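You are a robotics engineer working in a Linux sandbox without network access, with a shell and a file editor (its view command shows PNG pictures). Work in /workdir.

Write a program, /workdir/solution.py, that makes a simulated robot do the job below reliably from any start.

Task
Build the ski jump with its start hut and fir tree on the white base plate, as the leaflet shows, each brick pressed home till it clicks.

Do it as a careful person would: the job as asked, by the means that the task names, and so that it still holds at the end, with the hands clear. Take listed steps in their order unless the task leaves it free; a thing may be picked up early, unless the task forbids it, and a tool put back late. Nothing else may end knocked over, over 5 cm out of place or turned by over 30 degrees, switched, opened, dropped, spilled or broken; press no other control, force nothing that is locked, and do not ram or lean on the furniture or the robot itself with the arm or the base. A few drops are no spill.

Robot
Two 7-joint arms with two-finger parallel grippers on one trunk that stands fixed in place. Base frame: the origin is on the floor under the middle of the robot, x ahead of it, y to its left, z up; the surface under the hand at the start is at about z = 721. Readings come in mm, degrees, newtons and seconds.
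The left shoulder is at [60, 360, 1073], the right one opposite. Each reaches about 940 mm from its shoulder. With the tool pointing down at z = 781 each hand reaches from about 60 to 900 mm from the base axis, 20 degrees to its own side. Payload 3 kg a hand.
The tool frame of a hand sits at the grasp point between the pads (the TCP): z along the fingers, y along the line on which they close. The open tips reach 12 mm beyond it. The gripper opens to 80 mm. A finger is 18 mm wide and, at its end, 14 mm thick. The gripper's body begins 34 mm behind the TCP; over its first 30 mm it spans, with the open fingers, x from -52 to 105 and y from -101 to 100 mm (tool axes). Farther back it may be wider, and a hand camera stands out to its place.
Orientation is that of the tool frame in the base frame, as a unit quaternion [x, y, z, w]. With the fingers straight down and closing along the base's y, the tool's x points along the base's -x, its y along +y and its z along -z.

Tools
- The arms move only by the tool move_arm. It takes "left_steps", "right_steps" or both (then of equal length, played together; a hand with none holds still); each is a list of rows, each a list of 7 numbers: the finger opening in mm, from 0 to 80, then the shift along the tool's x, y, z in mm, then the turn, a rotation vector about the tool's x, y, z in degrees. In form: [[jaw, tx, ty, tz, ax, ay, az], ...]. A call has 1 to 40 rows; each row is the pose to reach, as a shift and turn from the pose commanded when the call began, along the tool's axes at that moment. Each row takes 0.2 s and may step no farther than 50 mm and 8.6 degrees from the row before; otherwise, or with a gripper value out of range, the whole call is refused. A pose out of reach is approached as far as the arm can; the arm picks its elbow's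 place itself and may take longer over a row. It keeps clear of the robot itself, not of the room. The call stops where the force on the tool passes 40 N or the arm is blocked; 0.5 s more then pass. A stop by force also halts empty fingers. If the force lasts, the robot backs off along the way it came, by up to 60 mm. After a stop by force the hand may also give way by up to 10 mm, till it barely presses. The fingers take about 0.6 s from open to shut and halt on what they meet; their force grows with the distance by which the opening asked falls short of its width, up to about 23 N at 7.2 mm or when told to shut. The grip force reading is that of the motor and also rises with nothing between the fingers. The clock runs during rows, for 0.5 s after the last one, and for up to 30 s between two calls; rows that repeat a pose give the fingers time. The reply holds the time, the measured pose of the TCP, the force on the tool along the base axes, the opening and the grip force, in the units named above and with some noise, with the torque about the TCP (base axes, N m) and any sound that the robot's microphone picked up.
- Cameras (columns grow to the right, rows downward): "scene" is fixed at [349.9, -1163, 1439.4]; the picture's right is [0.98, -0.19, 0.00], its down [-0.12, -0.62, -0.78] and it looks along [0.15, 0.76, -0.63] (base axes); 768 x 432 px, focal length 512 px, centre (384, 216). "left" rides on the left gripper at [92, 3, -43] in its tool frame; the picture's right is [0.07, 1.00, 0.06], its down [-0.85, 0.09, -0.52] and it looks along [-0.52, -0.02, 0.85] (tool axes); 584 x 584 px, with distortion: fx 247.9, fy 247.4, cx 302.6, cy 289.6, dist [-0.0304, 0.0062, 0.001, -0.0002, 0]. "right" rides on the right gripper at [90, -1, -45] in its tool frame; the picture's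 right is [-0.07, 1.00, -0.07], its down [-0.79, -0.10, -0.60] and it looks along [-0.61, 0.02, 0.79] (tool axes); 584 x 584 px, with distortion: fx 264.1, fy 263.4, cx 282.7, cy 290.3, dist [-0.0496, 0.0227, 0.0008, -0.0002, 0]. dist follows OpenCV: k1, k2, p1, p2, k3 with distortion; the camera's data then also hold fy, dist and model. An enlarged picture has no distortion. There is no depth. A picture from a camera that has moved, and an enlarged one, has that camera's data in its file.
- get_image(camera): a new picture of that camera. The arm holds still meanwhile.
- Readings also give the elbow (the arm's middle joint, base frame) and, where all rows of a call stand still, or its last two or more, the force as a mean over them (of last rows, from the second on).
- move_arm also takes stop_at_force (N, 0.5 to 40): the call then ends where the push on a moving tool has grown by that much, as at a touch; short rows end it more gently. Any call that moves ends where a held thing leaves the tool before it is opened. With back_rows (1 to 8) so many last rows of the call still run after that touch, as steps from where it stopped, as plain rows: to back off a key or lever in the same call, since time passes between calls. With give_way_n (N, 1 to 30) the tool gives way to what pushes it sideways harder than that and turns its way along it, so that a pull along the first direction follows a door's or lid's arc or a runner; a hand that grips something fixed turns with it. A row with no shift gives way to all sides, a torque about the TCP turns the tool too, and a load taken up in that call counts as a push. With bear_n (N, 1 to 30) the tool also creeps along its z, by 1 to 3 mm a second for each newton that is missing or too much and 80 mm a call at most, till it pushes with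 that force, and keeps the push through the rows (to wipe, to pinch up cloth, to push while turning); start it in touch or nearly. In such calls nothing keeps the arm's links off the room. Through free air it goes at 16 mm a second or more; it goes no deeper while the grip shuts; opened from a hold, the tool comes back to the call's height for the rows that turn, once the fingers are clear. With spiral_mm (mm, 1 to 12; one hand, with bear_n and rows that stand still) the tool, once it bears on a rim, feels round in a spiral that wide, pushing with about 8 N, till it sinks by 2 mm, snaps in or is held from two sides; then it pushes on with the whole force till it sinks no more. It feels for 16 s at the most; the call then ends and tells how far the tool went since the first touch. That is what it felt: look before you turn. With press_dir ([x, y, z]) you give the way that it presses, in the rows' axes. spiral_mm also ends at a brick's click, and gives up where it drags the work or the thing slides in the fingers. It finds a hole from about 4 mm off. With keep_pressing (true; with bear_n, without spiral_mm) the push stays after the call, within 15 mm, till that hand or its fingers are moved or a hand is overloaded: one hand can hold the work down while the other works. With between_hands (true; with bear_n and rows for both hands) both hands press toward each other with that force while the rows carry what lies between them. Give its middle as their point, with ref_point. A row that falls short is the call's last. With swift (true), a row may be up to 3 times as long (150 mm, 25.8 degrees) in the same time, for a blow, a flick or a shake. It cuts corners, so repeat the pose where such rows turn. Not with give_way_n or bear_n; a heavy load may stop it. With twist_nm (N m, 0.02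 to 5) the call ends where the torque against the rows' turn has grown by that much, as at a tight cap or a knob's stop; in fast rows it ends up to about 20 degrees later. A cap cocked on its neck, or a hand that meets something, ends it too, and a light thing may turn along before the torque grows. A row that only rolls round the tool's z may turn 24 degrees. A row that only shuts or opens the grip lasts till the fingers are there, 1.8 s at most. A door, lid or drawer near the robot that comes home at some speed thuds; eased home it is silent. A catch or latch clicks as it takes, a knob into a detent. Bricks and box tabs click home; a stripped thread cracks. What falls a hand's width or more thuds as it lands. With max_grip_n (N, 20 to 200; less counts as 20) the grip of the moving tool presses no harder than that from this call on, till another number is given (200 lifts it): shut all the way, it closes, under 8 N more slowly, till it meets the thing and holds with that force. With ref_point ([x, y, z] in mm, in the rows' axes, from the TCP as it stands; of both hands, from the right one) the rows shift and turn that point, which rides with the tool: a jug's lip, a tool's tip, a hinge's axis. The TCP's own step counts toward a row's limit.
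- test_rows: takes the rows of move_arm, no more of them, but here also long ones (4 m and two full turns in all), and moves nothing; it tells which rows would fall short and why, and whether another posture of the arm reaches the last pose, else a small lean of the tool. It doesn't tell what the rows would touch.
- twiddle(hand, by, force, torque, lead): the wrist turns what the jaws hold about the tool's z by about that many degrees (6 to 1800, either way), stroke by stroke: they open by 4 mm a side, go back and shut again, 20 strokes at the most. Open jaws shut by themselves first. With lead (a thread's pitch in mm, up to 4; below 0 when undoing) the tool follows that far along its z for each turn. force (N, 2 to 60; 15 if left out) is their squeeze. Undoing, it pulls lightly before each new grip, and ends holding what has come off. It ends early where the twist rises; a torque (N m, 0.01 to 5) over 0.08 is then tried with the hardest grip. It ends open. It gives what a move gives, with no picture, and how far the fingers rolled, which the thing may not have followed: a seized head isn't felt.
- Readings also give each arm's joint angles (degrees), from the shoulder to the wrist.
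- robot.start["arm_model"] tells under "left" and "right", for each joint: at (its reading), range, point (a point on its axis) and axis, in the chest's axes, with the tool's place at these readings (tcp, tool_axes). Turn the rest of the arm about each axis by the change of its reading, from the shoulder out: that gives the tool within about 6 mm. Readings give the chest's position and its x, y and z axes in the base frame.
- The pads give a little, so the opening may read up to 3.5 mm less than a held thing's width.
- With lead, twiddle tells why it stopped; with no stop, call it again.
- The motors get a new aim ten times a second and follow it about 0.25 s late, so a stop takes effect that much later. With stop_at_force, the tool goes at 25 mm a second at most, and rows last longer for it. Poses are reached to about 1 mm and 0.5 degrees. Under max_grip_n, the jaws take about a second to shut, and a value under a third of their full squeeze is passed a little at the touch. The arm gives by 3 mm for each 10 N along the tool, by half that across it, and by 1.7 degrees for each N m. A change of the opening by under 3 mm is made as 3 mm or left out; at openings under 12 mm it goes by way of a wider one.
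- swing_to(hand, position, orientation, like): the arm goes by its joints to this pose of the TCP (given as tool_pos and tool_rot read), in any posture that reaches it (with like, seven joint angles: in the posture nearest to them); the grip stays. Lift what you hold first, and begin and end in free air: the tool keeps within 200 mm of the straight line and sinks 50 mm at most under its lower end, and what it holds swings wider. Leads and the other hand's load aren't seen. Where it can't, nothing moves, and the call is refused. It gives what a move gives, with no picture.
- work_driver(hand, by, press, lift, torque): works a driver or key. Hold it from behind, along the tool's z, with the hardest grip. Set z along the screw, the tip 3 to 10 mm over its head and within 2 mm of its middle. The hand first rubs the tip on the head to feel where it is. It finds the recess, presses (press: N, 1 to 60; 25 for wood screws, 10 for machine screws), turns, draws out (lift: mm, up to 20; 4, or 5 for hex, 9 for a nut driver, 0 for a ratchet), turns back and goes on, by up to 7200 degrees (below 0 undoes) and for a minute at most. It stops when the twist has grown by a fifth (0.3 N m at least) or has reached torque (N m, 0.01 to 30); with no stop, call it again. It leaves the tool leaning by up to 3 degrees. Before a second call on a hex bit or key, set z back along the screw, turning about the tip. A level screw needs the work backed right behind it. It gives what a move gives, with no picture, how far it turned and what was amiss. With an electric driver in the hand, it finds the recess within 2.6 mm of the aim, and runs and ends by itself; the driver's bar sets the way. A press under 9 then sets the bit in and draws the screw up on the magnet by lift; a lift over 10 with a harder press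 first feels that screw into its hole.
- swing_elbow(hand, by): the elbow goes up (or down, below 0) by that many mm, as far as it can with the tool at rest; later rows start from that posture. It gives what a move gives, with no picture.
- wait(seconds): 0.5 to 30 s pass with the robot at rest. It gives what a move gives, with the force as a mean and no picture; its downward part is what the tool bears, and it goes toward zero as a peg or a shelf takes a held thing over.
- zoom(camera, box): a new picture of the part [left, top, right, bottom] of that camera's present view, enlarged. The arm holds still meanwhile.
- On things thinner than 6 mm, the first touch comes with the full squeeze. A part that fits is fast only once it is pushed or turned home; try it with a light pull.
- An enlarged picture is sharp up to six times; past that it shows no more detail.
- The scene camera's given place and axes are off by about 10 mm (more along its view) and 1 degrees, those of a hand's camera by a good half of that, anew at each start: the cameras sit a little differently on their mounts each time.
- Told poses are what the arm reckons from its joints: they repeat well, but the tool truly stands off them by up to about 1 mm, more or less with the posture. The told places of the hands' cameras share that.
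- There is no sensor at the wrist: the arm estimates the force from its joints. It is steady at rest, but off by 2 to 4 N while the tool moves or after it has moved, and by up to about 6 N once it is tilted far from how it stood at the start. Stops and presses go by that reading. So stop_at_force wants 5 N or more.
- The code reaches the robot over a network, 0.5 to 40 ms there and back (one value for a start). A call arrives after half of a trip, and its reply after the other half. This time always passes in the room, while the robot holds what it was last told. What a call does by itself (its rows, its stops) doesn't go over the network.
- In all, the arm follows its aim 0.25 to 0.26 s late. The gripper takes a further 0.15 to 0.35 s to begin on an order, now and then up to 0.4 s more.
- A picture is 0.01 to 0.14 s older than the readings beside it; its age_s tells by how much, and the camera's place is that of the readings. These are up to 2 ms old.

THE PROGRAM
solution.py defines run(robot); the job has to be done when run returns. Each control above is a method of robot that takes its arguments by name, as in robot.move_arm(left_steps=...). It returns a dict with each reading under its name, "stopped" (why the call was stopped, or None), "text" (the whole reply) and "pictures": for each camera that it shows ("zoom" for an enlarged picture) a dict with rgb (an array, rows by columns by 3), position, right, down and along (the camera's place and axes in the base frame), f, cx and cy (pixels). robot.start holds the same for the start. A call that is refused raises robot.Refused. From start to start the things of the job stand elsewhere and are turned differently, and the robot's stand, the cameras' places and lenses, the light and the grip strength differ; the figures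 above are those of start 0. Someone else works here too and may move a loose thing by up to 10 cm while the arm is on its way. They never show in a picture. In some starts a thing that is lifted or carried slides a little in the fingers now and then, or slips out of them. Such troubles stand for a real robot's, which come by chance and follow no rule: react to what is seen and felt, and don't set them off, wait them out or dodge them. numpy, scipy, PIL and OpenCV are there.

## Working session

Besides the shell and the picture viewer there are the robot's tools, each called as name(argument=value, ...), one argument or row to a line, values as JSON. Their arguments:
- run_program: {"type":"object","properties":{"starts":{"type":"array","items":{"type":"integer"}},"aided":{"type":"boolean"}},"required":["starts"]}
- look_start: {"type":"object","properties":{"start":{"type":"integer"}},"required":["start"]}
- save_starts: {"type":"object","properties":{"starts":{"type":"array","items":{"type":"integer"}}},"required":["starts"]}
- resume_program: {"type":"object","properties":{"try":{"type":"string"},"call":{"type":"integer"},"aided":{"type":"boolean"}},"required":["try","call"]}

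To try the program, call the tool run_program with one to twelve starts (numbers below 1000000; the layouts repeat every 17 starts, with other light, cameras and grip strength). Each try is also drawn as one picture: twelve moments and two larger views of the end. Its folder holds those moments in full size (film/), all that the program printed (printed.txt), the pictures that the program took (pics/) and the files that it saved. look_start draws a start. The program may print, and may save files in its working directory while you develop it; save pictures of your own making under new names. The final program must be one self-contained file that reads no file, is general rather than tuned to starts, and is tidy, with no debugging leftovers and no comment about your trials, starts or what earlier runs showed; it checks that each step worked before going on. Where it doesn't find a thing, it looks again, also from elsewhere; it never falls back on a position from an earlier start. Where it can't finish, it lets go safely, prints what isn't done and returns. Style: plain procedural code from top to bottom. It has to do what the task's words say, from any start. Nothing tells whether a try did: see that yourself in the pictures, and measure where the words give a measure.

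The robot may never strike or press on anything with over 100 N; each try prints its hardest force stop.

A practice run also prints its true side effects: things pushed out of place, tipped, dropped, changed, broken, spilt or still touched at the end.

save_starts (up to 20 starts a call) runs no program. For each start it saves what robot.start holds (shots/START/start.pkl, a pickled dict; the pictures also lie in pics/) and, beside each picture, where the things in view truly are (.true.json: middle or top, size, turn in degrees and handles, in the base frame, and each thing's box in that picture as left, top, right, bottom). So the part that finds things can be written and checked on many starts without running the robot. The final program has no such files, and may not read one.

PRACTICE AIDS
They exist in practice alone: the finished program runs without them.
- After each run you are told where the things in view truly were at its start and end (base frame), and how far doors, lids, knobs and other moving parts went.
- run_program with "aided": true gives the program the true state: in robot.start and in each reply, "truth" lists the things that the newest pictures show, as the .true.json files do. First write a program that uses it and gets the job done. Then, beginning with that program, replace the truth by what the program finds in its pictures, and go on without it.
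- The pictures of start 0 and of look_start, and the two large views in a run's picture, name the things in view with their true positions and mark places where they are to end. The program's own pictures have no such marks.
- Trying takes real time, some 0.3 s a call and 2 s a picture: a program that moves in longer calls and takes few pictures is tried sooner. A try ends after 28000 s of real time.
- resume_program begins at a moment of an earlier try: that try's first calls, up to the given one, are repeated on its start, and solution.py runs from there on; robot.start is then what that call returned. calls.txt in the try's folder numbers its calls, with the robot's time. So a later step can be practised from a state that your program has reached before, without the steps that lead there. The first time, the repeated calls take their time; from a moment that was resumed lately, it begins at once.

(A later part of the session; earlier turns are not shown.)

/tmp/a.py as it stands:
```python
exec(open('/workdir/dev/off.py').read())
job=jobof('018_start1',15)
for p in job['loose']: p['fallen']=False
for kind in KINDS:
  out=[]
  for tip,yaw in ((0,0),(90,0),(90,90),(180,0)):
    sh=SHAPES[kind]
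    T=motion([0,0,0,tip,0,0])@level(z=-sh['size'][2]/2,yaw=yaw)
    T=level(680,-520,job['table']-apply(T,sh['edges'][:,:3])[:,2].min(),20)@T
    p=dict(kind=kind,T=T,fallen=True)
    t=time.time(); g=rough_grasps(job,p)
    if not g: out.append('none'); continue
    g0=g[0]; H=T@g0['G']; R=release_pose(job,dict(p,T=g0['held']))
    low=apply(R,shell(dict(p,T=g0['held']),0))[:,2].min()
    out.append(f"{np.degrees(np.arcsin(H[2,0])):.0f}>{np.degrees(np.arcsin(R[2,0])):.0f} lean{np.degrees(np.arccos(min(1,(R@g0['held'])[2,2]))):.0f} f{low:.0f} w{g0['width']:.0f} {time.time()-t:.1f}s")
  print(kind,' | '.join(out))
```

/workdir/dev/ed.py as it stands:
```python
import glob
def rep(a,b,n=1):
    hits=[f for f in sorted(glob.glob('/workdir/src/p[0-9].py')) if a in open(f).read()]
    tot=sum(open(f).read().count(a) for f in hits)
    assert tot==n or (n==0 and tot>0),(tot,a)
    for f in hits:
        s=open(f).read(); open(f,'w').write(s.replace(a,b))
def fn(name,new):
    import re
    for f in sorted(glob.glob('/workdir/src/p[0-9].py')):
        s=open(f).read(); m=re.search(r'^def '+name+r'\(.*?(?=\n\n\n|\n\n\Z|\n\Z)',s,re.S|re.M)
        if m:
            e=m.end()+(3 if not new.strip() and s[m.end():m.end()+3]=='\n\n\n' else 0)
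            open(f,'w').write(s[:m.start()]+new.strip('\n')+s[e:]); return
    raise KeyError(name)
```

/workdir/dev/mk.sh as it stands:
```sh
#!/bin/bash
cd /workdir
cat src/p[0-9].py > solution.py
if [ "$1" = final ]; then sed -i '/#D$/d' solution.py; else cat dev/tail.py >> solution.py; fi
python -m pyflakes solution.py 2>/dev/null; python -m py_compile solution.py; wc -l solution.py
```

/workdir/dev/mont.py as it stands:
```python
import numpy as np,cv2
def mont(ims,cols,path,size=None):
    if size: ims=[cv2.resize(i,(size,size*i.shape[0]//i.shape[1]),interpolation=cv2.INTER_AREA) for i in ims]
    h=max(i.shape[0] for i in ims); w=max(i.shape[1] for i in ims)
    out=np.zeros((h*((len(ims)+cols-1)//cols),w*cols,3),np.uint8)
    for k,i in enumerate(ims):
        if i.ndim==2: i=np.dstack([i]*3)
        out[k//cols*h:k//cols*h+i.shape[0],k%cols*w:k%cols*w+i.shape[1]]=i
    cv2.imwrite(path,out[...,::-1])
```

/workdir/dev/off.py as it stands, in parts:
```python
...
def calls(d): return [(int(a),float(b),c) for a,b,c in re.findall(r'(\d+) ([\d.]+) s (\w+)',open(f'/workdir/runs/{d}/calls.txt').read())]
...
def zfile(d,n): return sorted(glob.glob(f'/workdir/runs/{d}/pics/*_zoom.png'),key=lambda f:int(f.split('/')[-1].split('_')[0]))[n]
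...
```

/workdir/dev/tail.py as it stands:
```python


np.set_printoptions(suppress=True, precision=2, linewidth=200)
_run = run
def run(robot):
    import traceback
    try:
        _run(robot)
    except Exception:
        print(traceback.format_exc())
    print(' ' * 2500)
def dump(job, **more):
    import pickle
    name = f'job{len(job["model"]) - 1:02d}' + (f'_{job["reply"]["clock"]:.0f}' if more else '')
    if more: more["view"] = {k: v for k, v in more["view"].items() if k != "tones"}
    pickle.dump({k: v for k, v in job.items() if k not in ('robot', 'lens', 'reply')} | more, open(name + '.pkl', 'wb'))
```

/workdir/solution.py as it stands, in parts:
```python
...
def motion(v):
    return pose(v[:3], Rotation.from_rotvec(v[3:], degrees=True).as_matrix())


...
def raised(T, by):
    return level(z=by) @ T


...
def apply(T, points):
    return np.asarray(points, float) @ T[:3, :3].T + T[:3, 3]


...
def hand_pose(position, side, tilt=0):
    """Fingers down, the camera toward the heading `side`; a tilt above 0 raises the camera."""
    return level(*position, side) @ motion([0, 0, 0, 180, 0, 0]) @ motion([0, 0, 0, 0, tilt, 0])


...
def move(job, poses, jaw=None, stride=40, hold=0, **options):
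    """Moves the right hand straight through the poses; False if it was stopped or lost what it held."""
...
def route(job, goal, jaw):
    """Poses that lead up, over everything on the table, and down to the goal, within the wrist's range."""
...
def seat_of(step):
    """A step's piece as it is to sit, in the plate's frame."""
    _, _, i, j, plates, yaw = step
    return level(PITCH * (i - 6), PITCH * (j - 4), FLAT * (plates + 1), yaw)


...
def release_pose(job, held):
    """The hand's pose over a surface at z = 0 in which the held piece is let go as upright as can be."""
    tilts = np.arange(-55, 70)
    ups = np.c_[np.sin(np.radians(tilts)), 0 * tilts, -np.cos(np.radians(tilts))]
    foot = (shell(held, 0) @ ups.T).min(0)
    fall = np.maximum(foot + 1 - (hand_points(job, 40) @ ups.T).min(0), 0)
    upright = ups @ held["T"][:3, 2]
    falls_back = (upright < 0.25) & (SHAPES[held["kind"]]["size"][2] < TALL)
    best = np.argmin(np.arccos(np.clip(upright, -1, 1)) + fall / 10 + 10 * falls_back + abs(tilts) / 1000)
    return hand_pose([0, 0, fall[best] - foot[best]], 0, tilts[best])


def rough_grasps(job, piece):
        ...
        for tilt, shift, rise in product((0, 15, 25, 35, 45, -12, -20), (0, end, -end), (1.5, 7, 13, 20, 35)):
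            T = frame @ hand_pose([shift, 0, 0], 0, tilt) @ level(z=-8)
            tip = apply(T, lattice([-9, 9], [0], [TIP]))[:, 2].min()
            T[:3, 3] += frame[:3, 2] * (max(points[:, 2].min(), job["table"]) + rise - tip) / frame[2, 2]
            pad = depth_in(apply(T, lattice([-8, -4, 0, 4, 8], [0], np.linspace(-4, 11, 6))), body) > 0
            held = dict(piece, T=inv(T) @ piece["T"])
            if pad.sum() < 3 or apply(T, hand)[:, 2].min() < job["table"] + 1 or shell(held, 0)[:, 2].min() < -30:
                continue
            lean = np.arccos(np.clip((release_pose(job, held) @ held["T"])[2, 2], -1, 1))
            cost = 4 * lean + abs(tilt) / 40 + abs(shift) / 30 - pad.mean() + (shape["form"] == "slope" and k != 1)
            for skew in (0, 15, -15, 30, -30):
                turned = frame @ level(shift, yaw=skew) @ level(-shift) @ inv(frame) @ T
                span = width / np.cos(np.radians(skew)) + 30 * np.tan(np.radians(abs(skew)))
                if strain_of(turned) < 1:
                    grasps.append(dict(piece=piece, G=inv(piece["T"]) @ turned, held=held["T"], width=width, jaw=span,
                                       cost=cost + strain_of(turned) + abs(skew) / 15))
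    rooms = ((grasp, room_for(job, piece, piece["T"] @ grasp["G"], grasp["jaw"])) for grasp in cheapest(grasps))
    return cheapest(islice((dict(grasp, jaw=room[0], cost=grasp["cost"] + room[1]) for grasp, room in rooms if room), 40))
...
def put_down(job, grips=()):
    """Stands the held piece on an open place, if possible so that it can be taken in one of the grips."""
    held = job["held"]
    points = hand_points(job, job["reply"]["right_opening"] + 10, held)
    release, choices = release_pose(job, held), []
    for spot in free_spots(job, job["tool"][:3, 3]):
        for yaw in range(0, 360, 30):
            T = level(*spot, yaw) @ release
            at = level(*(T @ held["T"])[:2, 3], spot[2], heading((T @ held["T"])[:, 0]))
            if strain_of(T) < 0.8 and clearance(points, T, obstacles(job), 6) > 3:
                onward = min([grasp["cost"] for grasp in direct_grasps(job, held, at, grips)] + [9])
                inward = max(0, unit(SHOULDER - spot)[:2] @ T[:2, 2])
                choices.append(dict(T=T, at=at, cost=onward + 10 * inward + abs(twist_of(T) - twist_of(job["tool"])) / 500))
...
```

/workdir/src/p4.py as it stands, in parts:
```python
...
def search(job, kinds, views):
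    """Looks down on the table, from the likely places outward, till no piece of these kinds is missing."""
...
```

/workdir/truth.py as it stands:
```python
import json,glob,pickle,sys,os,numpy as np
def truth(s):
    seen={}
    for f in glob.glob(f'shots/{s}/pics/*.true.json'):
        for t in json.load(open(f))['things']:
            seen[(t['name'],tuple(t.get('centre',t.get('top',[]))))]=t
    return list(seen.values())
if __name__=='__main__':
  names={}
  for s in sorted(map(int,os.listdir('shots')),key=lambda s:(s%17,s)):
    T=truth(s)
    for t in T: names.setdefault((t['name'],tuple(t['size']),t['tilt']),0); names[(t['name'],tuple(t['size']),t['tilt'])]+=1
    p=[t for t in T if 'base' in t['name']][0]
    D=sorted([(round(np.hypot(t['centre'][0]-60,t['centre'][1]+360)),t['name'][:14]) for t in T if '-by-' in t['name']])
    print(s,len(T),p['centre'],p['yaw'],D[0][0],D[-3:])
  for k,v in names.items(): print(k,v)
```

```bash
cd /workdir; cat > /tmp/e.py <<'EOF'
exec(open('/workdir/dev/ed.py').read())
rep('''in which the held piece is let go as upright as can be."""
    tilts = np.arange(-55, 70)''','''in which the held piece is let go most upright, and its cost."""
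    tilts = np.arange(-65, 90)''')
rep('''    best = np.argmin(np.arccos(np.clip(upright, -1, 1)) + fall / 10 + 10 * falls_back + abs(tilts) / 1000)
    return hand_pose([0, 0, fall[best] - foot[best]], 0, tilts[best])''','''    cost = np.arccos(np.clip(upright, -1, 1)) + fall / 10 + 10 * falls_back + abs(tilts) / 1000
    return hand_pose([0, 0, (fall - foot)[cost.argmin()]], 0, tilts[cost.argmin()]), cost.min()''')
rep('''            lean = np.arccos(np.clip((release_pose(job, held) @ held["T"])[2, 2], -1, 1))
            cost = 4 * lean + abs(tilt) / 40 + abs(shift) / 30 - pad.mean() + (shape["form"] == "slope" and k != 1)''',
'''            cost = 4 * release_pose(job, held)[1] + abs(tilt) / 40 + abs(shift) / 30 + width / 100 - pad.mean()
            cost += shape["form"] == "slope" and k != 1''')
rep("release, choices = release_pose(job, held), []","release, choices = release_pose(job, held)[0], []")
EOF
python /tmp/e.py; sed -i "s/R=release_pose(job,dict(p,T=g0\['held'\]))/R=release_pose(job,dict(p,T=g0['held']))[0]/" /tmp/a.py; python /tmp/a.py | tail -4
cat > dev/stress.py <<'EOF'

_set_in = set_in
_dropped = set()
def set_in(job, step):
    k = len(job["model"]) - 1
    rng = np.random.default_rng([k, int(job["lens"]["f"] * 1000)])
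    if k not in _dropped and rng.random() < 0.4:
        _dropped.add(k)
        hover = raised(job["plate"] @ seat_of(step) @ inv(job["held"]["T"]), 28)
        path = route(job, hover, 40)
        n = max(1, int(round(len(path) * rng.uniform(0.15, 1.0) ** 0.6)))
        tilt = rng.choice([0, 0, 25, 40])
        move(job, path[:n], hold=1)
        T = raised(job["aim"], tilt / 2) @ motion([0, 0, 0, 0, tilt, 0])
        move(job, [T], hold=1)
        print("   INJECT", n, len(path), tilt, apply(inv(job["plate"]), T[:3, 3]))
        if job["held"]:
            job["trail"].append((job["held"]["kind"], job["tool"][:3, 3]))
        job["held"] = None
        move(job, [T], job["reply"]["right_opening"] + 6, hold=3)
        return False
    return _set_in(job, step)
EOF
sed -i 's|else cat dev/tail.py >> solution.py; fi|else cat dev/tail.py $@ >> solution.py; fi|' dev/mk.sh; dev/mk.sh dev/stress.py
```

```text
tile 0>0 lean0 f0 w15 0.2s | -12>58 lean20 f0 w31 0.2s | -20>58 lean12 f0 w15 0.3s | 45>-60 lean75 f51 w15 0.2s
2x4 plate 0>0 lean0 f0 w31 0.2s | -20>58 lean12 f0 w63 0.3s | -20>58 lean12 f0 w31 0.2s | 45>-60 lean75 f19 w31 0.2s
3x4 plate 0>0 lean0 f0 w47 0.2s | -20>58 lean12 f0 w63 0.3s | -20>58 lean12 f0 w47 0.2s | 45>-60 lean75 f19 w47 0.2s
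4x4 plate 0>0 lean0 f0 w63 0.2s | -20>58 lean12 f0 w63 0.2s | -20>58 lean12 f0 w63 0.2s | 45>-60 lean75 f19 w63 0.2s
1369 solution.py
```

run_program(
  starts=[0,2,4,5],
  aided=true,
)

```text
start 0: the program ran to its end; ended at 797 s after 448 calls; force stops 2, the hardest at 40 N; side effects: none; picture: runs/019_start0/film.png
truly, at the start (base frame, mm): white base plate middle [567.0, -448.0, 727.0], turned 130.0 degrees; grey two-by-four brick middle [541.0, -629.0, 733.0], turned 136.0 degrees; grey two-by-two brick middle [401.0, -418.0, 733.0], turned 82.0 degrees; blue two-by-three sloped brick middle [388.0, -249.0, 733.0], turned -58.0 degrees; red two-by-four brick middle [648.0, -668.0, 733.0], turned -125.0 degrees; blue two-by-three sloped brick middle [702.0, -613.0, 733.0], turned 59.0 degrees; grey two-by-two brick middle [586.0, -704.0, 733.0], turned 142.0 degrees; blue two-by-three sloped brick middle [782.0, -771.0, 733.0], turned -55.0 degrees; blue one-by-two building tile middle [349.0, -337.0, 724.0], turned -86.0 degrees; orange two-by-two sloped brick middle [519.0, -551.0, 733.0], turned 93.0 degrees; yellow three-by-four building plate middle [796.0, -636.0, 727.0], turned 25.0 degrees; red one-by-two window frame middle [641.0, -577.0, 743.0], turned -51.0 degrees; red one-by-two window frame middle [435.0, -138.0, 743.0], turned 139.0 degrees; black two-by-four building plate middle [282.0, -148.0, 727.0], turned -54.0 degrees; brown two-by-two brick middle [484.0, -265.0, 733.0], turned -61.0 degrees; red two-by-two sloped brick middle [527.0, -307.0, 733.0], turned 92.0 degrees
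truly, at the end (base frame, mm): white base plate middle [596.0, -451.0, 727.0], turned 139.0 degrees; grey two-by-four brick middle [527.0, -433.0, 739.0], turned -41.0 degrees; grey two-by-two brick middle [563.0, -465.0, 739.0], turned -41.0 degrees; blue two-by-three sloped brick middle [593.0, -491.0, 739.0], turned -41.0 degrees; red two-by-four brick middle [527.0, -433.0, 759.0], turned 139.0 degrees; blue two-by-three sloped brick middle [569.0, -470.0, 759.0], turned -41.0 degrees; grey two-by-two brick middle [515.0, -422.0, 778.0], turned 49.0 degrees; blue two-by-three sloped brick middle [564.0, -534.0, 736.0], turned -50.0 degrees; blue one-by-two building tile middle [617.0, -512.0, 731.0], turned 49.0 degrees; orange two-by-two sloped brick middle [518.0, -553.0, 733.0], turned 92.0 degrees; yellow three-by-four building plate middle [796.0, -636.0, 727.0], turned 25.0 degrees; red one-by-two window frame middle [641.0, -577.0, 743.0], turned -51.0 degrees; red one-by-two window frame middle [435.0, -138.0, 743.0], turned 139.0 degrees; brown two-by-two brick middle [484.0, -265.0, 733.0], turned -61.0 degrees; red two-by-two sloped brick middle [527.0, -307.0, 733.0], turned 92.0 degrees; red two-by-two sloped brick middle [434.0, -65.0, 733.0], turned -71.0 degrees

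start 2: the program ran to its end; ended at 446 s after 314 calls; force stops 0; side effects: none; picture: runs/019_start2/film.png
truly, at the start (base frame, mm): white base plate middle [615.0, -395.0, 726.0], turned 116.0 degrees; grey two-by-four brick middle [824.0, -725.0, 732.0], turned 92.0 degrees; grey two-by-two brick middle [555.0, -217.0, 732.0], turned 140.0 degrees; blue two-by-three sloped brick middle [429.0, -214.0, 732.0], turned -31.0 degrees; red two-by-four brick middle [325.0, -101.0, 732.0], turned -64.0 degrees; blue two-by-three sloped brick middle [485.0, -113.0, 732.0], turned 107.0 degrees; grey two-by-two brick middle [699.0, -666.0, 732.0], turned 119.0 degrees; blue two-by-three sloped brick middle [635.0, -710.0, 732.0], turned 126.0 degrees; blue one-by-two building tile middle [441.0, -131.0, 724.0], turned -40.0 degrees; orange two-by-two sloped brick middle [448.0, -389.0, 732.0], turned 141.0 degrees; yellow three-by-four building plate middle [732.0, -530.0, 726.0], turned -50.0 degrees; red one-by-two window frame middle [524.0, -519.0, 742.0], turned -40.0 degrees; red one-by-two window frame middle [397.0, -252.0, 742.0], turned 150.0 degrees; black two-by-four building plate middle [419.0, -43.0, 726.0], turned -55.0 degrees; brown two-by-two brick middle [492.0, -8.0, 732.0], turned -19.0 degrees; red two-by-two sloped brick middle [589.0, -634.0, 732.0], turned 127.0 degrees
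truly, at the end (base frame, mm): white base plate middle [616.0, -396.0, 726.0], turned 115.0 degrees; grey two-by-four brick middle [560.0, -352.0, 739.0], turned -65.0 degrees; grey two-by-two brick middle [553.0, -337.0, 777.0], turned -64.0 degrees; blue two-by-three sloped brick middle [429.0, -214.0, 732.0], turned -31.0 degrees; red two-by-four brick middle [560.0, -352.0, 758.0], turned -65.0 degrees; blue two-by-three sloped brick middle [584.0, -402.0, 758.0], turned -65.0 degrees; grey two-by-two brick middle [581.0, -395.0, 739.0], turned 25.0 degrees; blue two-by-three sloped brick middle [598.0, -431.0, 739.0], turned -65.0 degrees; blue one-by-two building tile middle [612.0, -497.0, 739.0], turned 38.0 degrees; orange two-by-two sloped brick middle [448.0, -389.0, 732.0], turned 141.0 degrees; yellow three-by-four building plate middle [732.0, -530.0, 726.0], turned -50.0 degrees; red one-by-two window frame middle [524.0, -519.0, 742.0], turned -40.0 degrees; red one-by-two window frame middle [397.0, -252.0, 742.0], turned 150.0 degrees; black two-by-four building plate middle [419.0, -43.0, 726.0], turned -55.0 degrees; brown two-by-two brick middle [492.0, -8.0, 732.0], turned -19.0 degrees; red two-by-two sloped brick middle [589.0, -634.0, 732.0], turned 127.0 degrees

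start 4: the program ran to its end; ended at 851 s after 617 calls; force stops 0; side effects: none; picture: runs/019_start4/film.png
truly, at the start (base frame, mm): white base plate middle [667.0, -317.0, 727.0], turned 133.0 degrees; grey two-by-four brick middle [774.0, -736.0, 733.0], turned 126.0 degrees; grey two-by-two brick middle [512.0, -231.0, 733.0], turned 133.0 degrees; blue two-by-three sloped brick middle [681.0, -670.0, 733.0], turned -22.0 degrees; red two-by-four brick middle [638.0, -599.0, 733.0], turned 138.0 degrees; blue two-by-three sloped brick middle [556.0, -526.0, 733.0], turned 110.0 degrees; grey two-by-two brick middle [742.0, -618.0, 733.0], turned 149.0 degrees; blue two-by-three sloped brick middle [474.0, -6.0, 733.0], turned 117.0 degrees; blue one-by-two building tile middle [456.0, -208.0, 725.0], turned -86.0 degrees; orange two-by-two sloped brick middle [366.0, -42.0, 733.0], turned 130.0 degrees; yellow three-by-four building plate middle [300.0, -151.0, 727.0], turned -45.0 degrees; red one-by-two window frame middle [662.0, -564.0, 743.0], turned -47.0 degrees; red one-by-two window frame middle [455.0, -158.0, 743.0], turned 113.0 degrees; black two-by-four building plate middle [784.0, -449.0, 727.0], turned -75.0 degrees; brown two-by-two brick middle [503.0, -114.0, 733.0], turned -30.0 degrees; red two-by-two sloped brick middle [446.0, -324.0, 733.0], turned 123.0 degrees
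truly, at the end (base frame, mm): white base plate middle [658.0, -317.0, 727.0], turned 133.0 degrees; grey two-by-four brick middle [591.0, -292.0, 740.0], turned -47.0 degrees; grey two-by-two brick middle [580.0, -280.0, 778.0], turned -47.0 degrees; blue two-by-three sloped brick middle [607.0, -309.0, 778.0], turned -47.0 degrees; red two-by-four brick middle [591.0, -292.0, 759.0], turned 133.0 degrees; blue two-by-three sloped brick middle [651.0, -356.0, 740.0], turned -47.0 degrees; grey two-by-two brick middle [624.0, -327.0, 740.0], turned 43.0 degrees; blue two-by-three sloped brick middle [629.0, -333.0, 759.0], turned -47.0 degrees; blue one-by-two building tile middle [673.0, -379.0, 731.0], turned 43.0 degrees; orange two-by-two sloped brick middle [689.0, -397.0, 740.0], turned 133.0 degrees; yellow three-by-four building plate middle [585.0, -286.0, 791.0], turned -137.0 degrees; red one-by-two window frame middle [597.0, -264.0, 813.0], turned -47.0 degrees; red one-by-two window frame middle [562.0, -296.0, 813.0], turned 133.0 degrees; black two-by-four building plate middle [580.0, -280.0, 836.0], turned 43.0 degrees; brown two-by-two brick middle [714.0, -330.0, 740.0], turned 133.0 degrees; red two-by-two sloped brick middle [592.0, -269.0, 849.0], turned 43.0 degrees

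start 5: the program ran to its end; ended at 928 s after 557 calls; force stops 0; side effects: none; picture: runs/019_start5/film.png
truly, at the start (base frame, mm): white base plate middle [622.0, -431.0, 729.0], turned 121.0 degrees; grey two-by-four brick middle [750.0, -777.0, 736.0], turned -23.0 degrees; grey two-by-two brick middle [486.0, -231.0, 736.0], turned 116.0 degrees; blue two-by-three sloped brick middle [417.0, -62.0, 736.0], turned 102.0 degrees; red two-by-four brick middle [346.0, -141.0, 736.0], turned 138.0 degrees; blue two-by-three sloped brick middle [577.0, -613.0, 736.0], turned 114.0 degrees; grey two-by-two brick middle [538.0, -308.0, 736.0], turned 123.0 degrees; blue two-by-three sloped brick middle [393.0, -313.0, 736.0], turned 48.0 degrees; blue one-by-two building tile middle [343.0, -274.0, 727.0], turned -59.0 degrees; orange two-by-two sloped brick middle [711.0, -586.0, 736.0], turned 155.0 degrees; yellow three-by-four building plate middle [307.0, -192.0, 729.0], turned 129.0 degrees; red one-by-two window frame middle [535.0, -546.0, 745.0], turned -54.0 degrees; red one-by-two window frame middle [535.0, -83.0, 745.0], turned 105.0 degrees; black two-by-four building plate middle [737.0, -406.0, 729.0], turned 90.0 degrees; brown two-by-two brick middle [640.0, -595.0, 736.0], turned -50.0 degrees; red two-by-two sloped brick middle [638.0, -692.0, 736.0], turned 153.0 degrees
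truly, at the end (base frame, mm): white base plate middle [626.0, -441.0, 729.0], turned 120.0 degrees; grey two-by-four brick middle [567.0, -401.0, 742.0], turned -60.0 degrees; grey two-by-two brick middle [591.0, -443.0, 742.0], turned -60.0 degrees; blue two-by-three sloped brick middle [610.0, -477.0, 742.0], turned -60.0 degrees; red two-by-four brick middle [567.0, -401.0, 761.0], turned 120.0 degrees; blue two-by-three sloped brick middle [595.0, -450.0, 761.0], turned -60.0 degrees; grey two-by-two brick middle [559.0, -387.0, 781.0], turned 30.0 degrees; blue two-by-three sloped brick middle [534.0, -490.0, 730.0], turned -21.0 degrees; blue one-by-two building tile middle [547.0, -323.0, 727.0], turned 174.0 degrees; orange two-by-two sloped brick middle [711.0, -586.0, 736.0], turned 155.0 degrees; yellow three-by-four building plate middle [307.0, -192.0, 729.0], turned 129.0 degrees; red one-by-two window frame middle [535.0, -546.0, 745.0], turned -54.0 degrees; red one-by-two window frame middle [535.0, -83.0, 745.0], turned 105.0 degrees; black two-by-four building plate middle [737.0, -406.0, 729.0], turned 90.0 degrees; brown two-by-two brick middle [640.0, -595.0, 736.0], turned -50.0 degrees; red two-by-two sloped brick middle [638.0, -692.0, 736.0], turned 153.0 degrees
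```

```bash
cd /workdir; cat > dev/ev <<'EOF'
#!/bin/bash
# events only
/workdir/dev/lg $1 | sed -n '/^missing/,$p' | grep -E '^(missing|STEP|search|Not|The|A call|Trace|.*Error| File)|^ (INJECT|hint|fallen|put down|STOP|LOST|gone|new|refound)' | sed -E "s/^STEP \('([a-z]+)', '([^']+)'.* ([0-9]+)\.[0-9]$/\n#\1 \2 \3/; s/^search.*/srch/; s/\('[a-z]+', '[^']+'\) //; s/stopped in row//; s/\(right hand\)//" | cut -c1-${2:-90} | tr '\n' '|' | sed 's/||/\n/g'; echo
EOF
chmod +x dev/ev; for s in 0 2 4 5; do echo == $s; dev/ev 019_start$s | cut -c1-1300; done
```

```text
== 0
missing [] 19 58.0
#grey 2x4 brick 58| STOP 96.6  1 : the force on the tool passed its limit at 40 N (the readings are from afte
#grey 2x2 brick 99
#red 2x4 brick 125
#blue 2x3 slope 152
#grey 2x2 brick 183
#blue 2x3 slope 207
#blue tile 232| put down [594.68 -647.42 720.74 0 0 30.82] up 1.0 [0.05 0 -1 ]| put down [593.92 -646.03 720.74 0 0 30.78] up 1.0 [0.07 0 -1 ]| STOP 273.9  14 : the force on the tool changed by as much as was asked; the commanded pos| put down [594.06 -646.35 720.74 0 0 30.91] up 1.0 [0.05 0 -1 ]| STOP 294.1  14 : the force on the tool changed by as much as was asked; the commanded pos| put down [594.25 -647.05 720.74 0 0 31.23] up 1.0 [0.07 0 -1 ]| put down [594.16 -646.26 720.74 0 0 30.78] up 1.0 [0.05 0 -1 ]
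#blue 2x3 slope 367| put down [701.41 -728.52 720.74 -0 -0 -90 ] up 1.0 [0.42 0 -0.91]| INJECT 8 11 0 [34.84 -42.49 96.98]|srch| hint [544 -525 740] [-0.26 -0.25 0.93] 0.86 71 22| fallen [545 -525 735] [-0.27 -0.24 0.93] 0.82 205| STOP 436.7  1 : the force on the tool passed its limit at 40 N (the readings are from aft|srch| hint [565 -533 733] [-0.17 -0.14 0.98] 0.84 70 26| hint [570 -469 755] [-0 0.01 1 ] 0.82 67 17| hint [538 -466 785] [0.75 -0.66 -0.04] 0.62 15 9|srch| hint [566 -533 733] [-0.17 -0.14 0.98] 0.81 83 16| hint [571 -469 755] [-0.01 0.01 1 ] 0.72 56 11| hint [550 -521 749] [0.17 0.17 -0.97] 0.63 32 5|srch| hint [576 -549 757] [0.32 -0.26 -0.91] 0.7 30 1|srch| hint [561 -534 739] [-0.15 -0.14 0.98] 0.82 53 8| hint [540 -528 758] [-0.12 -0.19 -0.97] 0.55 14 1|srch| hint [570 -468 757] [-0.01 0 1 ] 0.76 54 4|srch|srch|srch|srch|srch|srch|srch|srch|srch| hint [565 -533 733] [-0.16 -0.13 0.98] 0.86 68 33| hint [570 -469 756] [-0.01 0 1 ] 0.81 65 28| hint [557 -518 764] [-0.03 0.25 -0.97] 0.68 30 12|srch|srch|Not built in: blue 2x3 slope, yellow 3x4 plate, orange 2x2 slope, red window, red window, |
== 2
missing [] 19 59.1
#grey 2x4 brick 59| gone 2x4 brick [823.37 -724.08]| new 2x4 brick [886 -668 89] 0.69 29 0.19 []| put down [489.36 -279.67 721.15 0 0 60 ] up 1.0 [0 0 -1]| put down [780.01 -474.67 721.15 0 0 90 ] up 1.0 [0.71 0 -0.71]
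#grey 2x2 brick 148
#red 2x4 brick 174
#blue 2x3 slope 200
#grey 2x2 brick 226| INJECT 20 30 40 [-113.62 -13.53 104.19]|srch| hint [425 -301 741] [0.99 0.14 -0 ] 0.95 38 3| fallen [432 -299 743] [-0.01 -0 -1 ] 0.54 35| gone 2x2 brick [432.3 -299.19]|srch| new window [507 -344 116] 0.62 36 0.42 []| new window [527 -383 116] 0.57 26 0.06 []| hint [426 -300 739] [0.99 0.14 0.07] 0.86 31 2| fallen [426 -300 737] [0.99 0.15 -0.01] 0.71 92| put down [550.24 -190.35 721.15 0 0 60 ] up 0.98 [0.85 0 -0.53]| STOP 316.0  10 : the force on the tool changed by as much as was asked; the commanded pos| put down [550.24 -190.35 721.15 0 0 60 ] up 0.98 [0.85 0 -0.53]| STOP 321.4  11 : the force on the tool changed by as much as was asked; the commanded pos|srch| gone 2x3 slope [485.08 -113.36]| new 2x2 brick [540 -185 65] 0.86 7 0.07 []| new 2x3 slope [484 -107 107] 0.88 -133 0.81 []
#blue 2x3 slope 359
#blue tile 390| INJECT 10 12 0 [22.66 -33.56 92.87]|srch| gone window [507.49 -343.81]| gone window [526.62 -383.44]| hint [612 -496 739] [0.65 -0.72 0.23] 0.75 17 6| fallen [611 -494 739] [0.65 -0.76 -0.01] 0.83 83| STOP 440.7  10 : the force on the tool changed by as much as was asked; the commanded pos|Not built in: blue tile, blue 2x3 slope, yellow 3x4 plate, orange 2x2 slope, red window, r|
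== 4
missing [] 19 56.4
#grey 2x4 brick 56| put down [632.2 -474.94 721.43 0 0 120 ] up 1.0 [0.26 0 -0.97]
#grey 2x2 brick 115
#red 2x4 brick 140
#blue 2x3 slope 166| INJECT 17 30 0 [47.14 -113.08 70.93]|srch| new 2x3 slope [612 -431 -133] 0.92 -136 0.84 []
#grey 2x2 brick 211
#blue 2x3 slope 236
#blue tile 265| put down [506.63 -232.41 721.43 0 0 120 ] up 1.0 [0 0 -1]| new 2x2 brick [543 -200 60] 0.78 18 0.45 []
#blue 2x3 slope 321| INJECT 8 12 0 [53.82 -89.96 83.34]|srch| new 2x3 slope [639 -419 -44] 0.89 -137 0.79 []
#yellow 3x4 plate 366
#orange 2x2 slope 390
#red window 417
#red window 439| gone 2x2 brick [503.58 -114.81]
#brown 2x2 brick 459
#black 2x4 plate 485| INJECT 8 11 0 [-21.85 -24.6 136.27]|srch| hint [674 -364 761] [0.81 -0.58 -0.07] 0.68 50 29| fallen [680 -365 747] [0.08 0.07 -0.99] 0.75 134| put down [794.45 -420.13 721.43 -0 -0 -120 ] up 0.26 [-0.83 0 -0.56]| STOP 552.4  14 : the force on the tool changed by as much as was asked; the commanded pos|srch| new 2x4 plate [776 -443 59] 0.85 -120 0.02 []
#red 2x2 slope 581
#red 2x2 slope 606| INJECT 6 17 25 [-172.02 -126.79 127 ]|srch| hint [483 -348 732] [-0.22 -0.59 -0.77] 0.93 70 22| fallen [483 -347 730] [-0.24 -0.59 -0.77] 0.85 126| put down [466.46 -328.53 721.43 0 0 -30 ] up 0.51 [0.87 0 -0.48]|srch| new 2x2 slope [468 -332 -30] 0.83 3 0.9 []
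#green 4x4 plate 701| put down [743.65 -641 721.43 0 0 -0 ] up 1.0 [0.26 0 -0.97]| gone 4x4 plate [743.65 -641 ]| new 4x4 plate [740 -641 90] 0.84 136 0.7 []
#green 2x2 brick 753| INJECT 8 14 0 [8.81 -37.26 88.05]|srch| hint [661 -382 747] [0.14 -0.13 0.98] 0.79 80 14| fallen [661 -382 747] [0.13 -0.15 0.98] 0.78 215| put down [592.26 -460.2 721.43 0 0 30 ] up 1.0 [0.21 0 -0.98]
#green round brick 828|The ski jump, the start hut and the fir tree are built.|
== 5
missing [] 19 59.3
#grey 2x4 brick 59| put down [496.49 -467.88 723.34 0 0 90 ] up 1.0 [-0.21 0 -0.98]| STOP 80.5  14 : the force on the tool changed by as much as was asked; the commanded pose
#grey 2x2 brick 106
#red 2x4 brick 136| INJECT 10 11 0 [-64 -32 74.15]|srch| hint [562 -393 763] [0.04 0.01 1 ] 0.83 137 18| fallen [563 -393 762] [0 -0 1] 0.71 307| STOP 225.3  4 : the force on the tool changed by as much as was asked; the commanded pose| put down [451.96 -225.89 723.34 -0 -0 -150.12] up 1.0 [0 0 -1]|srch
#blue 2x3 slope 289
#grey 2x2 brick 320
#blue 2x3 slope 343| INJECT 12 17 25 [-64.89 -60.95 109.48]|srch| new tile [518 -484 69] 0.7 -129 0.84 []| hint [599 -472 757] [0.06 0.14 0.99] 0.62 40 14| hint [521 -474 753] [-0.35 -0.94 -0.02] 0.77 25 7|srch| new window [523 -406 120] 0.66 17 0.23 []| hint [518 -481 739] [-0.68 0.27 -0.68] 0.69 16 4|srch| hint [531 -494 744] [0.47 0.54 0.7 ] 0.57 25 15| hint [567 -615 747] [0.19 -0.58 -0.79] 0.52 16 4|srch| hint [609 -469 766] [-0.05 -0.03 1 ] 0.53 21 2| hint [592 -445 768] [-0.31 0.67 -0.67] 0.48 13 1|srch|srch| hint [580 -623 766] [-0.26 0.56 0.79] 0.49 15 2|srch|srch|srch|srch|srch|srch|srch|srch| gone window [522.56 -405.98]| hint [534 -489 732] [-0.52 0.24 -0.82] 0.83 66 22| hint [579 -456 787] [0.48 0.39 -0.78] 0.7 32 13| hint [563 -598 767] [0.15 -0.66 0.73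] 0.55 24 8|srch|srch
#blue tile 701| INJECT 6 15 40 [-151.14 -115.83 86.97]| gone tile [517.93 -483.5 ]|srch| gone round brick [437.45 -421.57]| new round brick [436 -423 51] 0.82 139 0.7 []| new tile [423 -392 53] 0.94 -138 0.63 []| new 2x3 slope [530 -489 158] 0.59 -118 0.53 []| new window [559 -465 120] 0.62 42 0.09 []|srch| gone window [558.59 -465.24]| hint [620 -512 743] [0.07 0.02 1 ] 0.84 27 22| fallen [623 -513 737] [0 0.01 -1 ] 0.85 101| put down [523.32 -315.56 723.34 0 0 60 ] up 0.27 [-0.82 0 -0.57]| gone 2x3 slope [530.43 -488.54]|srch| new tile [547 -323 174] 0.72 -139 0.81 []| STOP 877.9  13 : the force on the tool changed by as much as was asked; the commanded pos| STOP 883.8  13 : the force on the tool changed by as much as was asked; the commanded pos| STOP 889.5  13 : the force on the tool changed by as much as was asked; the commanded pos| STOP 895.4  13 : the force on the tool changed by as much as was asked; the commanded pos| STOP 901.1  13 : the force on the tool changed by as much as was asked; the commanded pos| STOP 906.9  13 : the force on the tool changed by as much as was asked; the commanded pos| STOP 912.7  13 : the force on the tool changed by as much as was asked; the commanded pos| STOP 918.5  13 : the force on the tool changed by as much as was asked; the commanded
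```

```bash
cd /workdir; cat >> dev/off.py <<'EOF'
def at_time(d,t0,t1):
    return [f'/workdir/runs/{d}/pics/{n:03d}_zoom.png' for n,t,c in calls(d) if c=='zoom' and t0<=t<=t1]
def show(files,cols=4,size=400): mont([cv2.imread(f)[...,::-1] if isinstance(f,str) else f for f in files],cols,'/tmp/m.png',size)
EOF
cat > /tmp/a.py <<'EOF'
exec(open('/workdir/dev/off.py').read())
import os
print(calls('019_start4')[:6], sorted(os.listdir('/workdir/runs/019_start4/pics'))[:14])
a=at_time('019_start4',530,545); b=at_time('019_start5',860,876); c=at_time('019_start2',425,446); d=at_time('019_start0',425,437); e=at_time('019_start4',650,665)
print(a,b,c,d,e)
show([a[-1],b[0],b[-1],e[0],c[-2],c[-1],d[-2],d[-1]])
EOF
python /tmp/a.py | cut -c1-600
```

```text
[(1, 3.0, 'move_arm'), (2, 4.7, 'move_arm'), (3, 4.7, 'zoom'), (4, 4.8, 'zoom'), (5, 7.0, 'move_arm'), (6, 7.1, 'zoom')] ['000_left.json', '000_left.png', '000_right.json', '000_right.png', '000_scene.json', '000_scene.png', '003_zoom.json', '003_zoom.png', '004_zoom.json', '004_zoom.png', '007_zoom.json', '007_zoom.png', '009_zoom.json', '009_zoom.png']
['/workdir/runs/019_start4/pics/398_zoom.png', '/workdir/runs/019_start4/pics/401_zoom.png'] ['/workdir/runs/019_start5/pics/509_zoom.png', '/workdir/runs/019_start5/pics/514_zoom.png'] ['/workdir/runs/019_start2/pics/289_zoom.png', '/workdir/runs/019_start2/pics/292_zoom.png'] ['/workdir/runs/019_start0/pics/333_zoom.png'] ['/workdir/runs/019_start4/pics/474_zoom.png', '/workdir/runs/019_start4/pics/481_zoom.png']Traceback (most recent call last):
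  File "/tmp/a.py", line 6, in <module>
    show([a[-1],b[0],b[-1],e[0],c[-2],c[-1],d[-2],d[-1]])
                                            ~^^^^
IndexError: list index out of range
```

View /tmp/m.png

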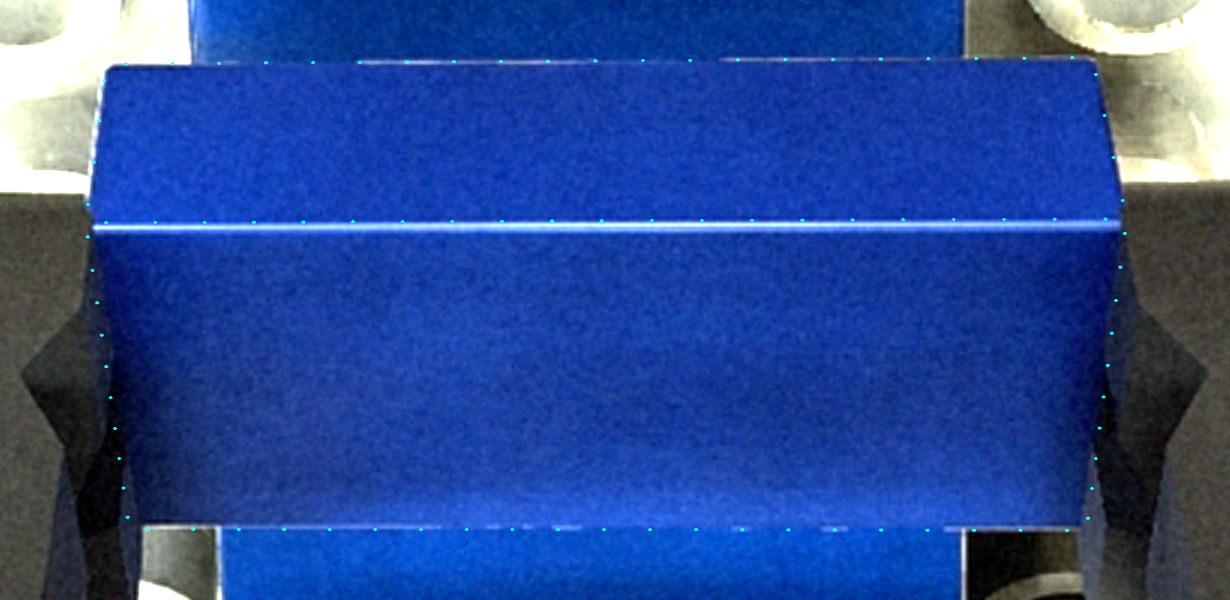

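```bash
cd /workdir; cat > /tmp/a.py <<'EOF'
exec(open('/workdir/dev/off.py').read())
a=at_time('019_start4',530,545); b=at_time('019_start5',860,876); c=at_time('019_start2',425,446); d=at_time('019_start0',425,437); e=at_time('019_start4',650,665); f=at_time('019_start5',790,850); g=at_time('019_start2',280,310)
def crop(f): return cv2.imread(f)[120:464,120:464,::-1]
show([crop(a[-1]),b[-1],crop(e[0]),crop(c[-2]),crop(c[-1]),d[-1],crop(f[-3]),crop(g[-2])],4,360)
EOF
python /tmp/a.py && echo ok;  dev/lg 019_start0 | sed -n "/^STEP ('grey', '2x4/,/^STEP ('grey', '2x2/p" | grep -E 'shut|hand|steer|dab|press|STOP|heard' | cut -c1-200;  dev/lg 019_start0 | sed -n "/^STEP ('blue', 'tile/,/^STEP ('blue', '2x3/p" | grep -E 'take|seen|hand|slack|steer|dab|STOP' | cut -c1-100 | head -24; dev/lg 019_start0 | grep -B4 -A2 'STOP 436'; dev/lg 019_start2 | grep -B4 -A1 'STOP 440'
```

```text
 shut 31.0 22.8 [-0.6 0.6 0.5]
 in hand [0.62 -0.01 -0.31 0.04 -0.3 0.06] 0.9 1
 steer [-0.06 -0.32 6.3 0.02 -0.27 0.04] [0.7 0 1.1]
 dab [0.14 0.48 3 0.11 0.2 0.04] [-1.9 0.2 6.6] aim [0.03 0.16]
 press -1.0 [0.24 0.48 2.9 0.11 0.2 0.04] [-4 0.3 10.2]
 press -2.8 [0.14 0.48 2.8 0.11 -0.06 0.14] [-1.9 2.3 12.1]
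 press -4.6 [0.14 0.48 2.6 0.01 -0.01 0.04] [-3.7 0.1 17.4]
 press -6.4 [0.24 0.48 2.4 0.07 -0.16 0.04] [-2.8 -0.1 21.5]
 press -7.4 [-0.06 0.18 1.5 0.17 -0.21 0.14] [-2.4 2.6 21.7]
 press -8.4 [-0.06 0.28 1.4 0.02 -0.27 0.15] [-1.1 0.2 23.2]
 press 3.2 [-0.55 -0.42 3.79 0.1 -0.05 -0.07] [-2.1 -0.2 7 ]
 press 1.4 [-0.55 -0.02 3.69 -0.05 -0.1 -0.07] [-1.5 0.2 5.3]
 press -0.4 [-0.45 -0.02 3.69 -0.05 -0.1 -0.07] [-2.9 0.3 10.2]
 press -2.2 [-0.45 -0.02 3.69 -0.05 -0.1 -0.07] [-3.8 0.5 13.2]
 press -4.0 [-0.45 -0.02 3.69 -0.05 -0.1 -0.07] [-2.5 -0.2 17.3]
 press -5.8 [-0.45 -0.02 3.69 -0.05 -0.1 -0.07] [-4.3 0 23 ]
 heard click
 STOP 96.6 stopped in row 1 (right hand): the force on the tool passed its limit at 40 N (the readings are from after the stop); the commanded pose is now the measured one [500.2 -418.3 763.2] [-1.9 1
 press 0.9 [-0.45 0.18 0.89 -0.05 -0.1 -0.07] [-1.1 1.1 4.8]
 take tile [349.14 -337.03 720.74 0 0 94.4 ] twist -45 cost 2.73 jaw 46 up [0 0 -1]
 seen [0.41 0.29 -0.01 0 0 -0.11] 0.89
 in hand [0.33 -1.27 1.41 3.27 0.68 0.83] 0.8 1
 slack -3.4 side -1 twist 101 [-29.4, 32.2, 11.2, 125.7, -15.0, 23.1, -136.1]
 take tile [594.68 -647.42 720.74 0 0 30.82] twist 104 cost 2.57 jaw 46 up [0 0 -1]
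 seen [0.18 -0.45 -0.08 0 0 -0.65] 0.92
 in hand [0.43 0.41 0.7 3.78 0.55 0.8 ] 0.79 1
 slack -2.6 side -1 twist 101 [-28.9, 32.2, 10.9, 125.5, -14.7, 23.5, -136.2]
 STOP 273.9 stopped in row 14 (right hand): the force on the tool changed by as much as was asked; t
 take tile [593.92 -646.03 720.74 0 0 30.78] twist 104 cost 2.57 jaw 46 up [0 0 -1]
 seen [-0.48 0.35 -0.15 0 0 -0.59] 0.92
 in hand [0.53 -0.31 1.64 4.58 0.35 0.92] 0.75 1
 slack -3.6 side -1 twist 101 [-31.0, 32.5, 12.6, 125.4, -17.5, 23.7, -134.1]
 STOP 294.1 stopped in row 14 (right hand): the force on the tool changed by as much as was asked; t
 take tile [594.06 -646.35 720.74 0 0 30.91] twist 104 cost 2.57 jaw 46 up [0 0 -1]
 seen [0.03 0.46 0.07 0 0 -0.5 ] 0.91
 in hand [0.4 -0.52 0.97 3.83 1.02 1.27] 0.77 1
 slack -3.2 side -1 twist 100 [-31.8, 32.4, 13.3, 125.6, -17.9, 23.3, -134.2]
 take tile [594.25 -647.05 720.74 0 0 31.23] twist 105 cost 2.57 jaw 46 up [0 0 -1]
 seen [0.41 0.82 -0.1 0 0 -1.56] 0.91
 in hand [0.45 -0.22 1.4 3.31 0.68 0.79] 0.79 1
 slack -3.4 side -1 twist 101 [-31.1, 32.4, 12.8, 125.6, -17.1, 23.6, -134.9]
 take tile [594.16 -646.26 720.74 0 0 30.78] twist 104 cost 2.57 jaw 46 up [0 0 -1]
 seen [0.33 -0.44 0.08 0 0 -0.97] 0.91
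 take 2x3 slope [547.22 -523.06 726.54 19.69 -9.16 -46.71] twist 17 cost 1.42 jaw 61 up [-0.21 -0.01 -0.98]
 at [543 -527 790] off [-0.5 -0.5 -0.6 0.1 -0.1 0 ] tw 17 [-36 25 16 137 17 14 -81]
 seen [-0.11 -0.26 0.4 0.23 0.14 0.14] 0.88
 down [0.01 -0.27 -0.12 0.34 -0.32 -0.01] [0.4 -0.5 -0.3]
 STOP 436.7 stopped in row 1 (right hand): the force on the tool passed its limit at 40 N (the readings are from after the stop); the commanded pose is now the measured one [545.4 -528.8 755.2] [0.7 0.3 -1.2]
 shut 18.0 1.8 [0.7 0.3 -1.2]
 at [504 -513 1038] off [-0.5 0.9 -2.3 -0.1 0.2 -0.1] tw -45 [-22 -11 3 136 0 55 -0]
 at [616 -500 791] off [0 -0.5 0.1 -0.3 -0.3 -0.1] tw 100 [-52 42 37 113 -25 45 -131]
 seen [-0 -0.31 0.08 1.25 -0.43 0.2 ] 0.94
 down [0.97 0.31 -0.74 -0.05 0.57 0.18] [-0.1 0 0.5]
 shut 30.8 44.0 [-0.1 -0.1 0.5]
 STOP 440.7 stopped in row 10 (right hand): the force on the tool changed by as much as was asked; the commanded pose now lies on the row's line, as far along as the tool got [616.7 -501 752.2] [0.3 0.7 0.2]
 unload [-0.1 0.4 0 ][ WARN:0@0.259] global loadsave.cpp:275 findDecoder imread_('/workdir/runs/019_start4/pics/401_zoom.png'): can't open/read file: check file path/integrity
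Traceback (most recent call last):
  File "/tmp/a.py", line 4, in <module>
    show([crop(a[-1]),b[-1],crop(e[0]),crop(c[-2]),crop(c[-1]),d[-1],crop(f[-3]),crop(g[-2])],4,360)
          ~~~~^^^^^^^
  File "/tmp/a.py", line 3, in crop
    def crop(f): return cv2.imread(f)[120:464,120:464,::-1]
                        ~~~~~~~~~~~~~^^^^^^^^^^^^^^^^^^^^^^
TypeError: 'NoneType' object is not subscriptable
```

```bash
cd /workdir; ls runs/019_start4/pics/*zoom.png | wc -l; ls runs/019_start4/pics/*zoom.png | tail -3; grep -c zoom runs/019_start4/calls.txt; for r in 018_start1 019_start4 019_start0 019_start2 019_start5; do echo; echo $r; dev/lg $r | awk '/^ take/{k=$2 $3; if($2=="tile")k="TILE"; f=0} /^ seen/{gsub(/[][]/,""); s=$4} /^ down/{gsub(/[][]/,""); d=$4} /^ in hand/{gsub(/[][]/,""); h=$5; t=$6} /^ dab/{ if(!f) printf "%s(%.1f %.1f %.1f %.1f) ", (k=="TILE"?k:""),s,d,h,$4; f=1}'; done
```

```text
131
runs/019_start4/pics/659_zoom.png
runs/019_start4/pics/660_zoom.png
runs/019_start4/pics/669_zoom.png
131

018_start1
(-0.0 -0.2 -4.4 3.3) (-0.7 -0.9 -0.8 2.9) (-0.3 0.2 0.1 3.3) (-0.1 -1.8 -1.9 3.0) (-0.3 0.1 0.0 3.1) (0.2 -1.5 -1.9 2.9) TILE(-0.2 -0.1 -0.5 4.2) TILE(0.5 -0.3 -1.1 3.0) (-0.1 -1.9 -2.0 2.8) (0.1 -1.2 -1.2 3.1) (0.3 -1.4 -0.6 3.1) (-0.4 -1.6 -1.8 2.6) (-0.3 0.1 0.1 2.7) (-0.8 0.0 0.5 3.1) (-0.9 -0.9 -0.7 3.1) (-0.6 -0.7 -0.6 3.3) (-0.2 -2.0 -1.9 3.2) (-0.1 -1.1 -1.1 3.9) 
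019_start4
(0.4 -0.2 0.5 3.2) (-0.5 0.6 0.9 3.0) (-0.4 0.4 0.6 3.5) (0.0 0.2 0.2 3.1) (0.7 -0.3 -0.6 3.0) (0.8 -0.8 -1.2 3.0) TILE(0.5 -0.2 -0.2 3.6) (0.5 0.0 -0.6 3.2) (0.5 -0.6 -0.9 3.3) (0.3 -0.6 -0.8 2.8) (-0.3 -0.5 -0.5 2.9) (0.1 -0.0 -0.1 2.7) (-0.2 0.1 0.1 3.0) (-0.5 0.0 0.2 3.4) (0.1 -0.7 -0.9 3.3) (1.4 -0.3 0.5 3.4) (-0.2 0.1 0.3 3.1) (0.1 0.7 0.7 2.9) (-0.3 0.7 0.8 2.7) 
019_start0
(0.1 -0.1 -0.3 3.0) (-0.0 0.4 -3.4 3.2) (-0.5 -0.2 0.1 3.3) (-0.1 0.3 0.3 4.2) (-0.3 -0.2 0.0 2.8) (-0.4 -0.5 -0.4 3.0) TILE(0.1 -0.2 -0.5 3.7) 
019_start2
(-0.2 -0.3 -0.2 3.2) (-0.1 0.3 -0.1 3.0) (-0.6 0.2 0.5 3.5) (-0.1 0.6 0.5 3.1) (-0.4 0.7 0.9 3.1) (0.3 1.2 -2.8 3.8) 
019_start5
(0.2 -0.2 -0.5 2.8) (0.3 0.2 -0.5 2.7) (-0.4 -0.6 0.3 6.1) (-0.2 1.7 1.5 3.6) (-0.1 1.5 1.2 4.1) (-0.2 1.1 0.9 2.8) (-0.1 -1.4 -2.1 3.1) TILE(0.1 -0.7 -2.2 2.9) 
```

```bash
cd /workdir; python - <<'EOF'
s=open('dev/off.py').read()
s=s.replace("""    return [f'/workdir/runs/{d}/pics/{n:03d}_zoom.png' for n,t,c in calls(d) if c=='zoom' and t0<=t<=t1]""","""    return [zfile(d,k) for k,t in enumerate([t for n,t,c in calls(d) if c=='zoom']) if t0<=t<=t1]""")
open('dev/off.py','w').write(s)
EOF
python /tmp/a.py && echo ok
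```

```text
ok
```

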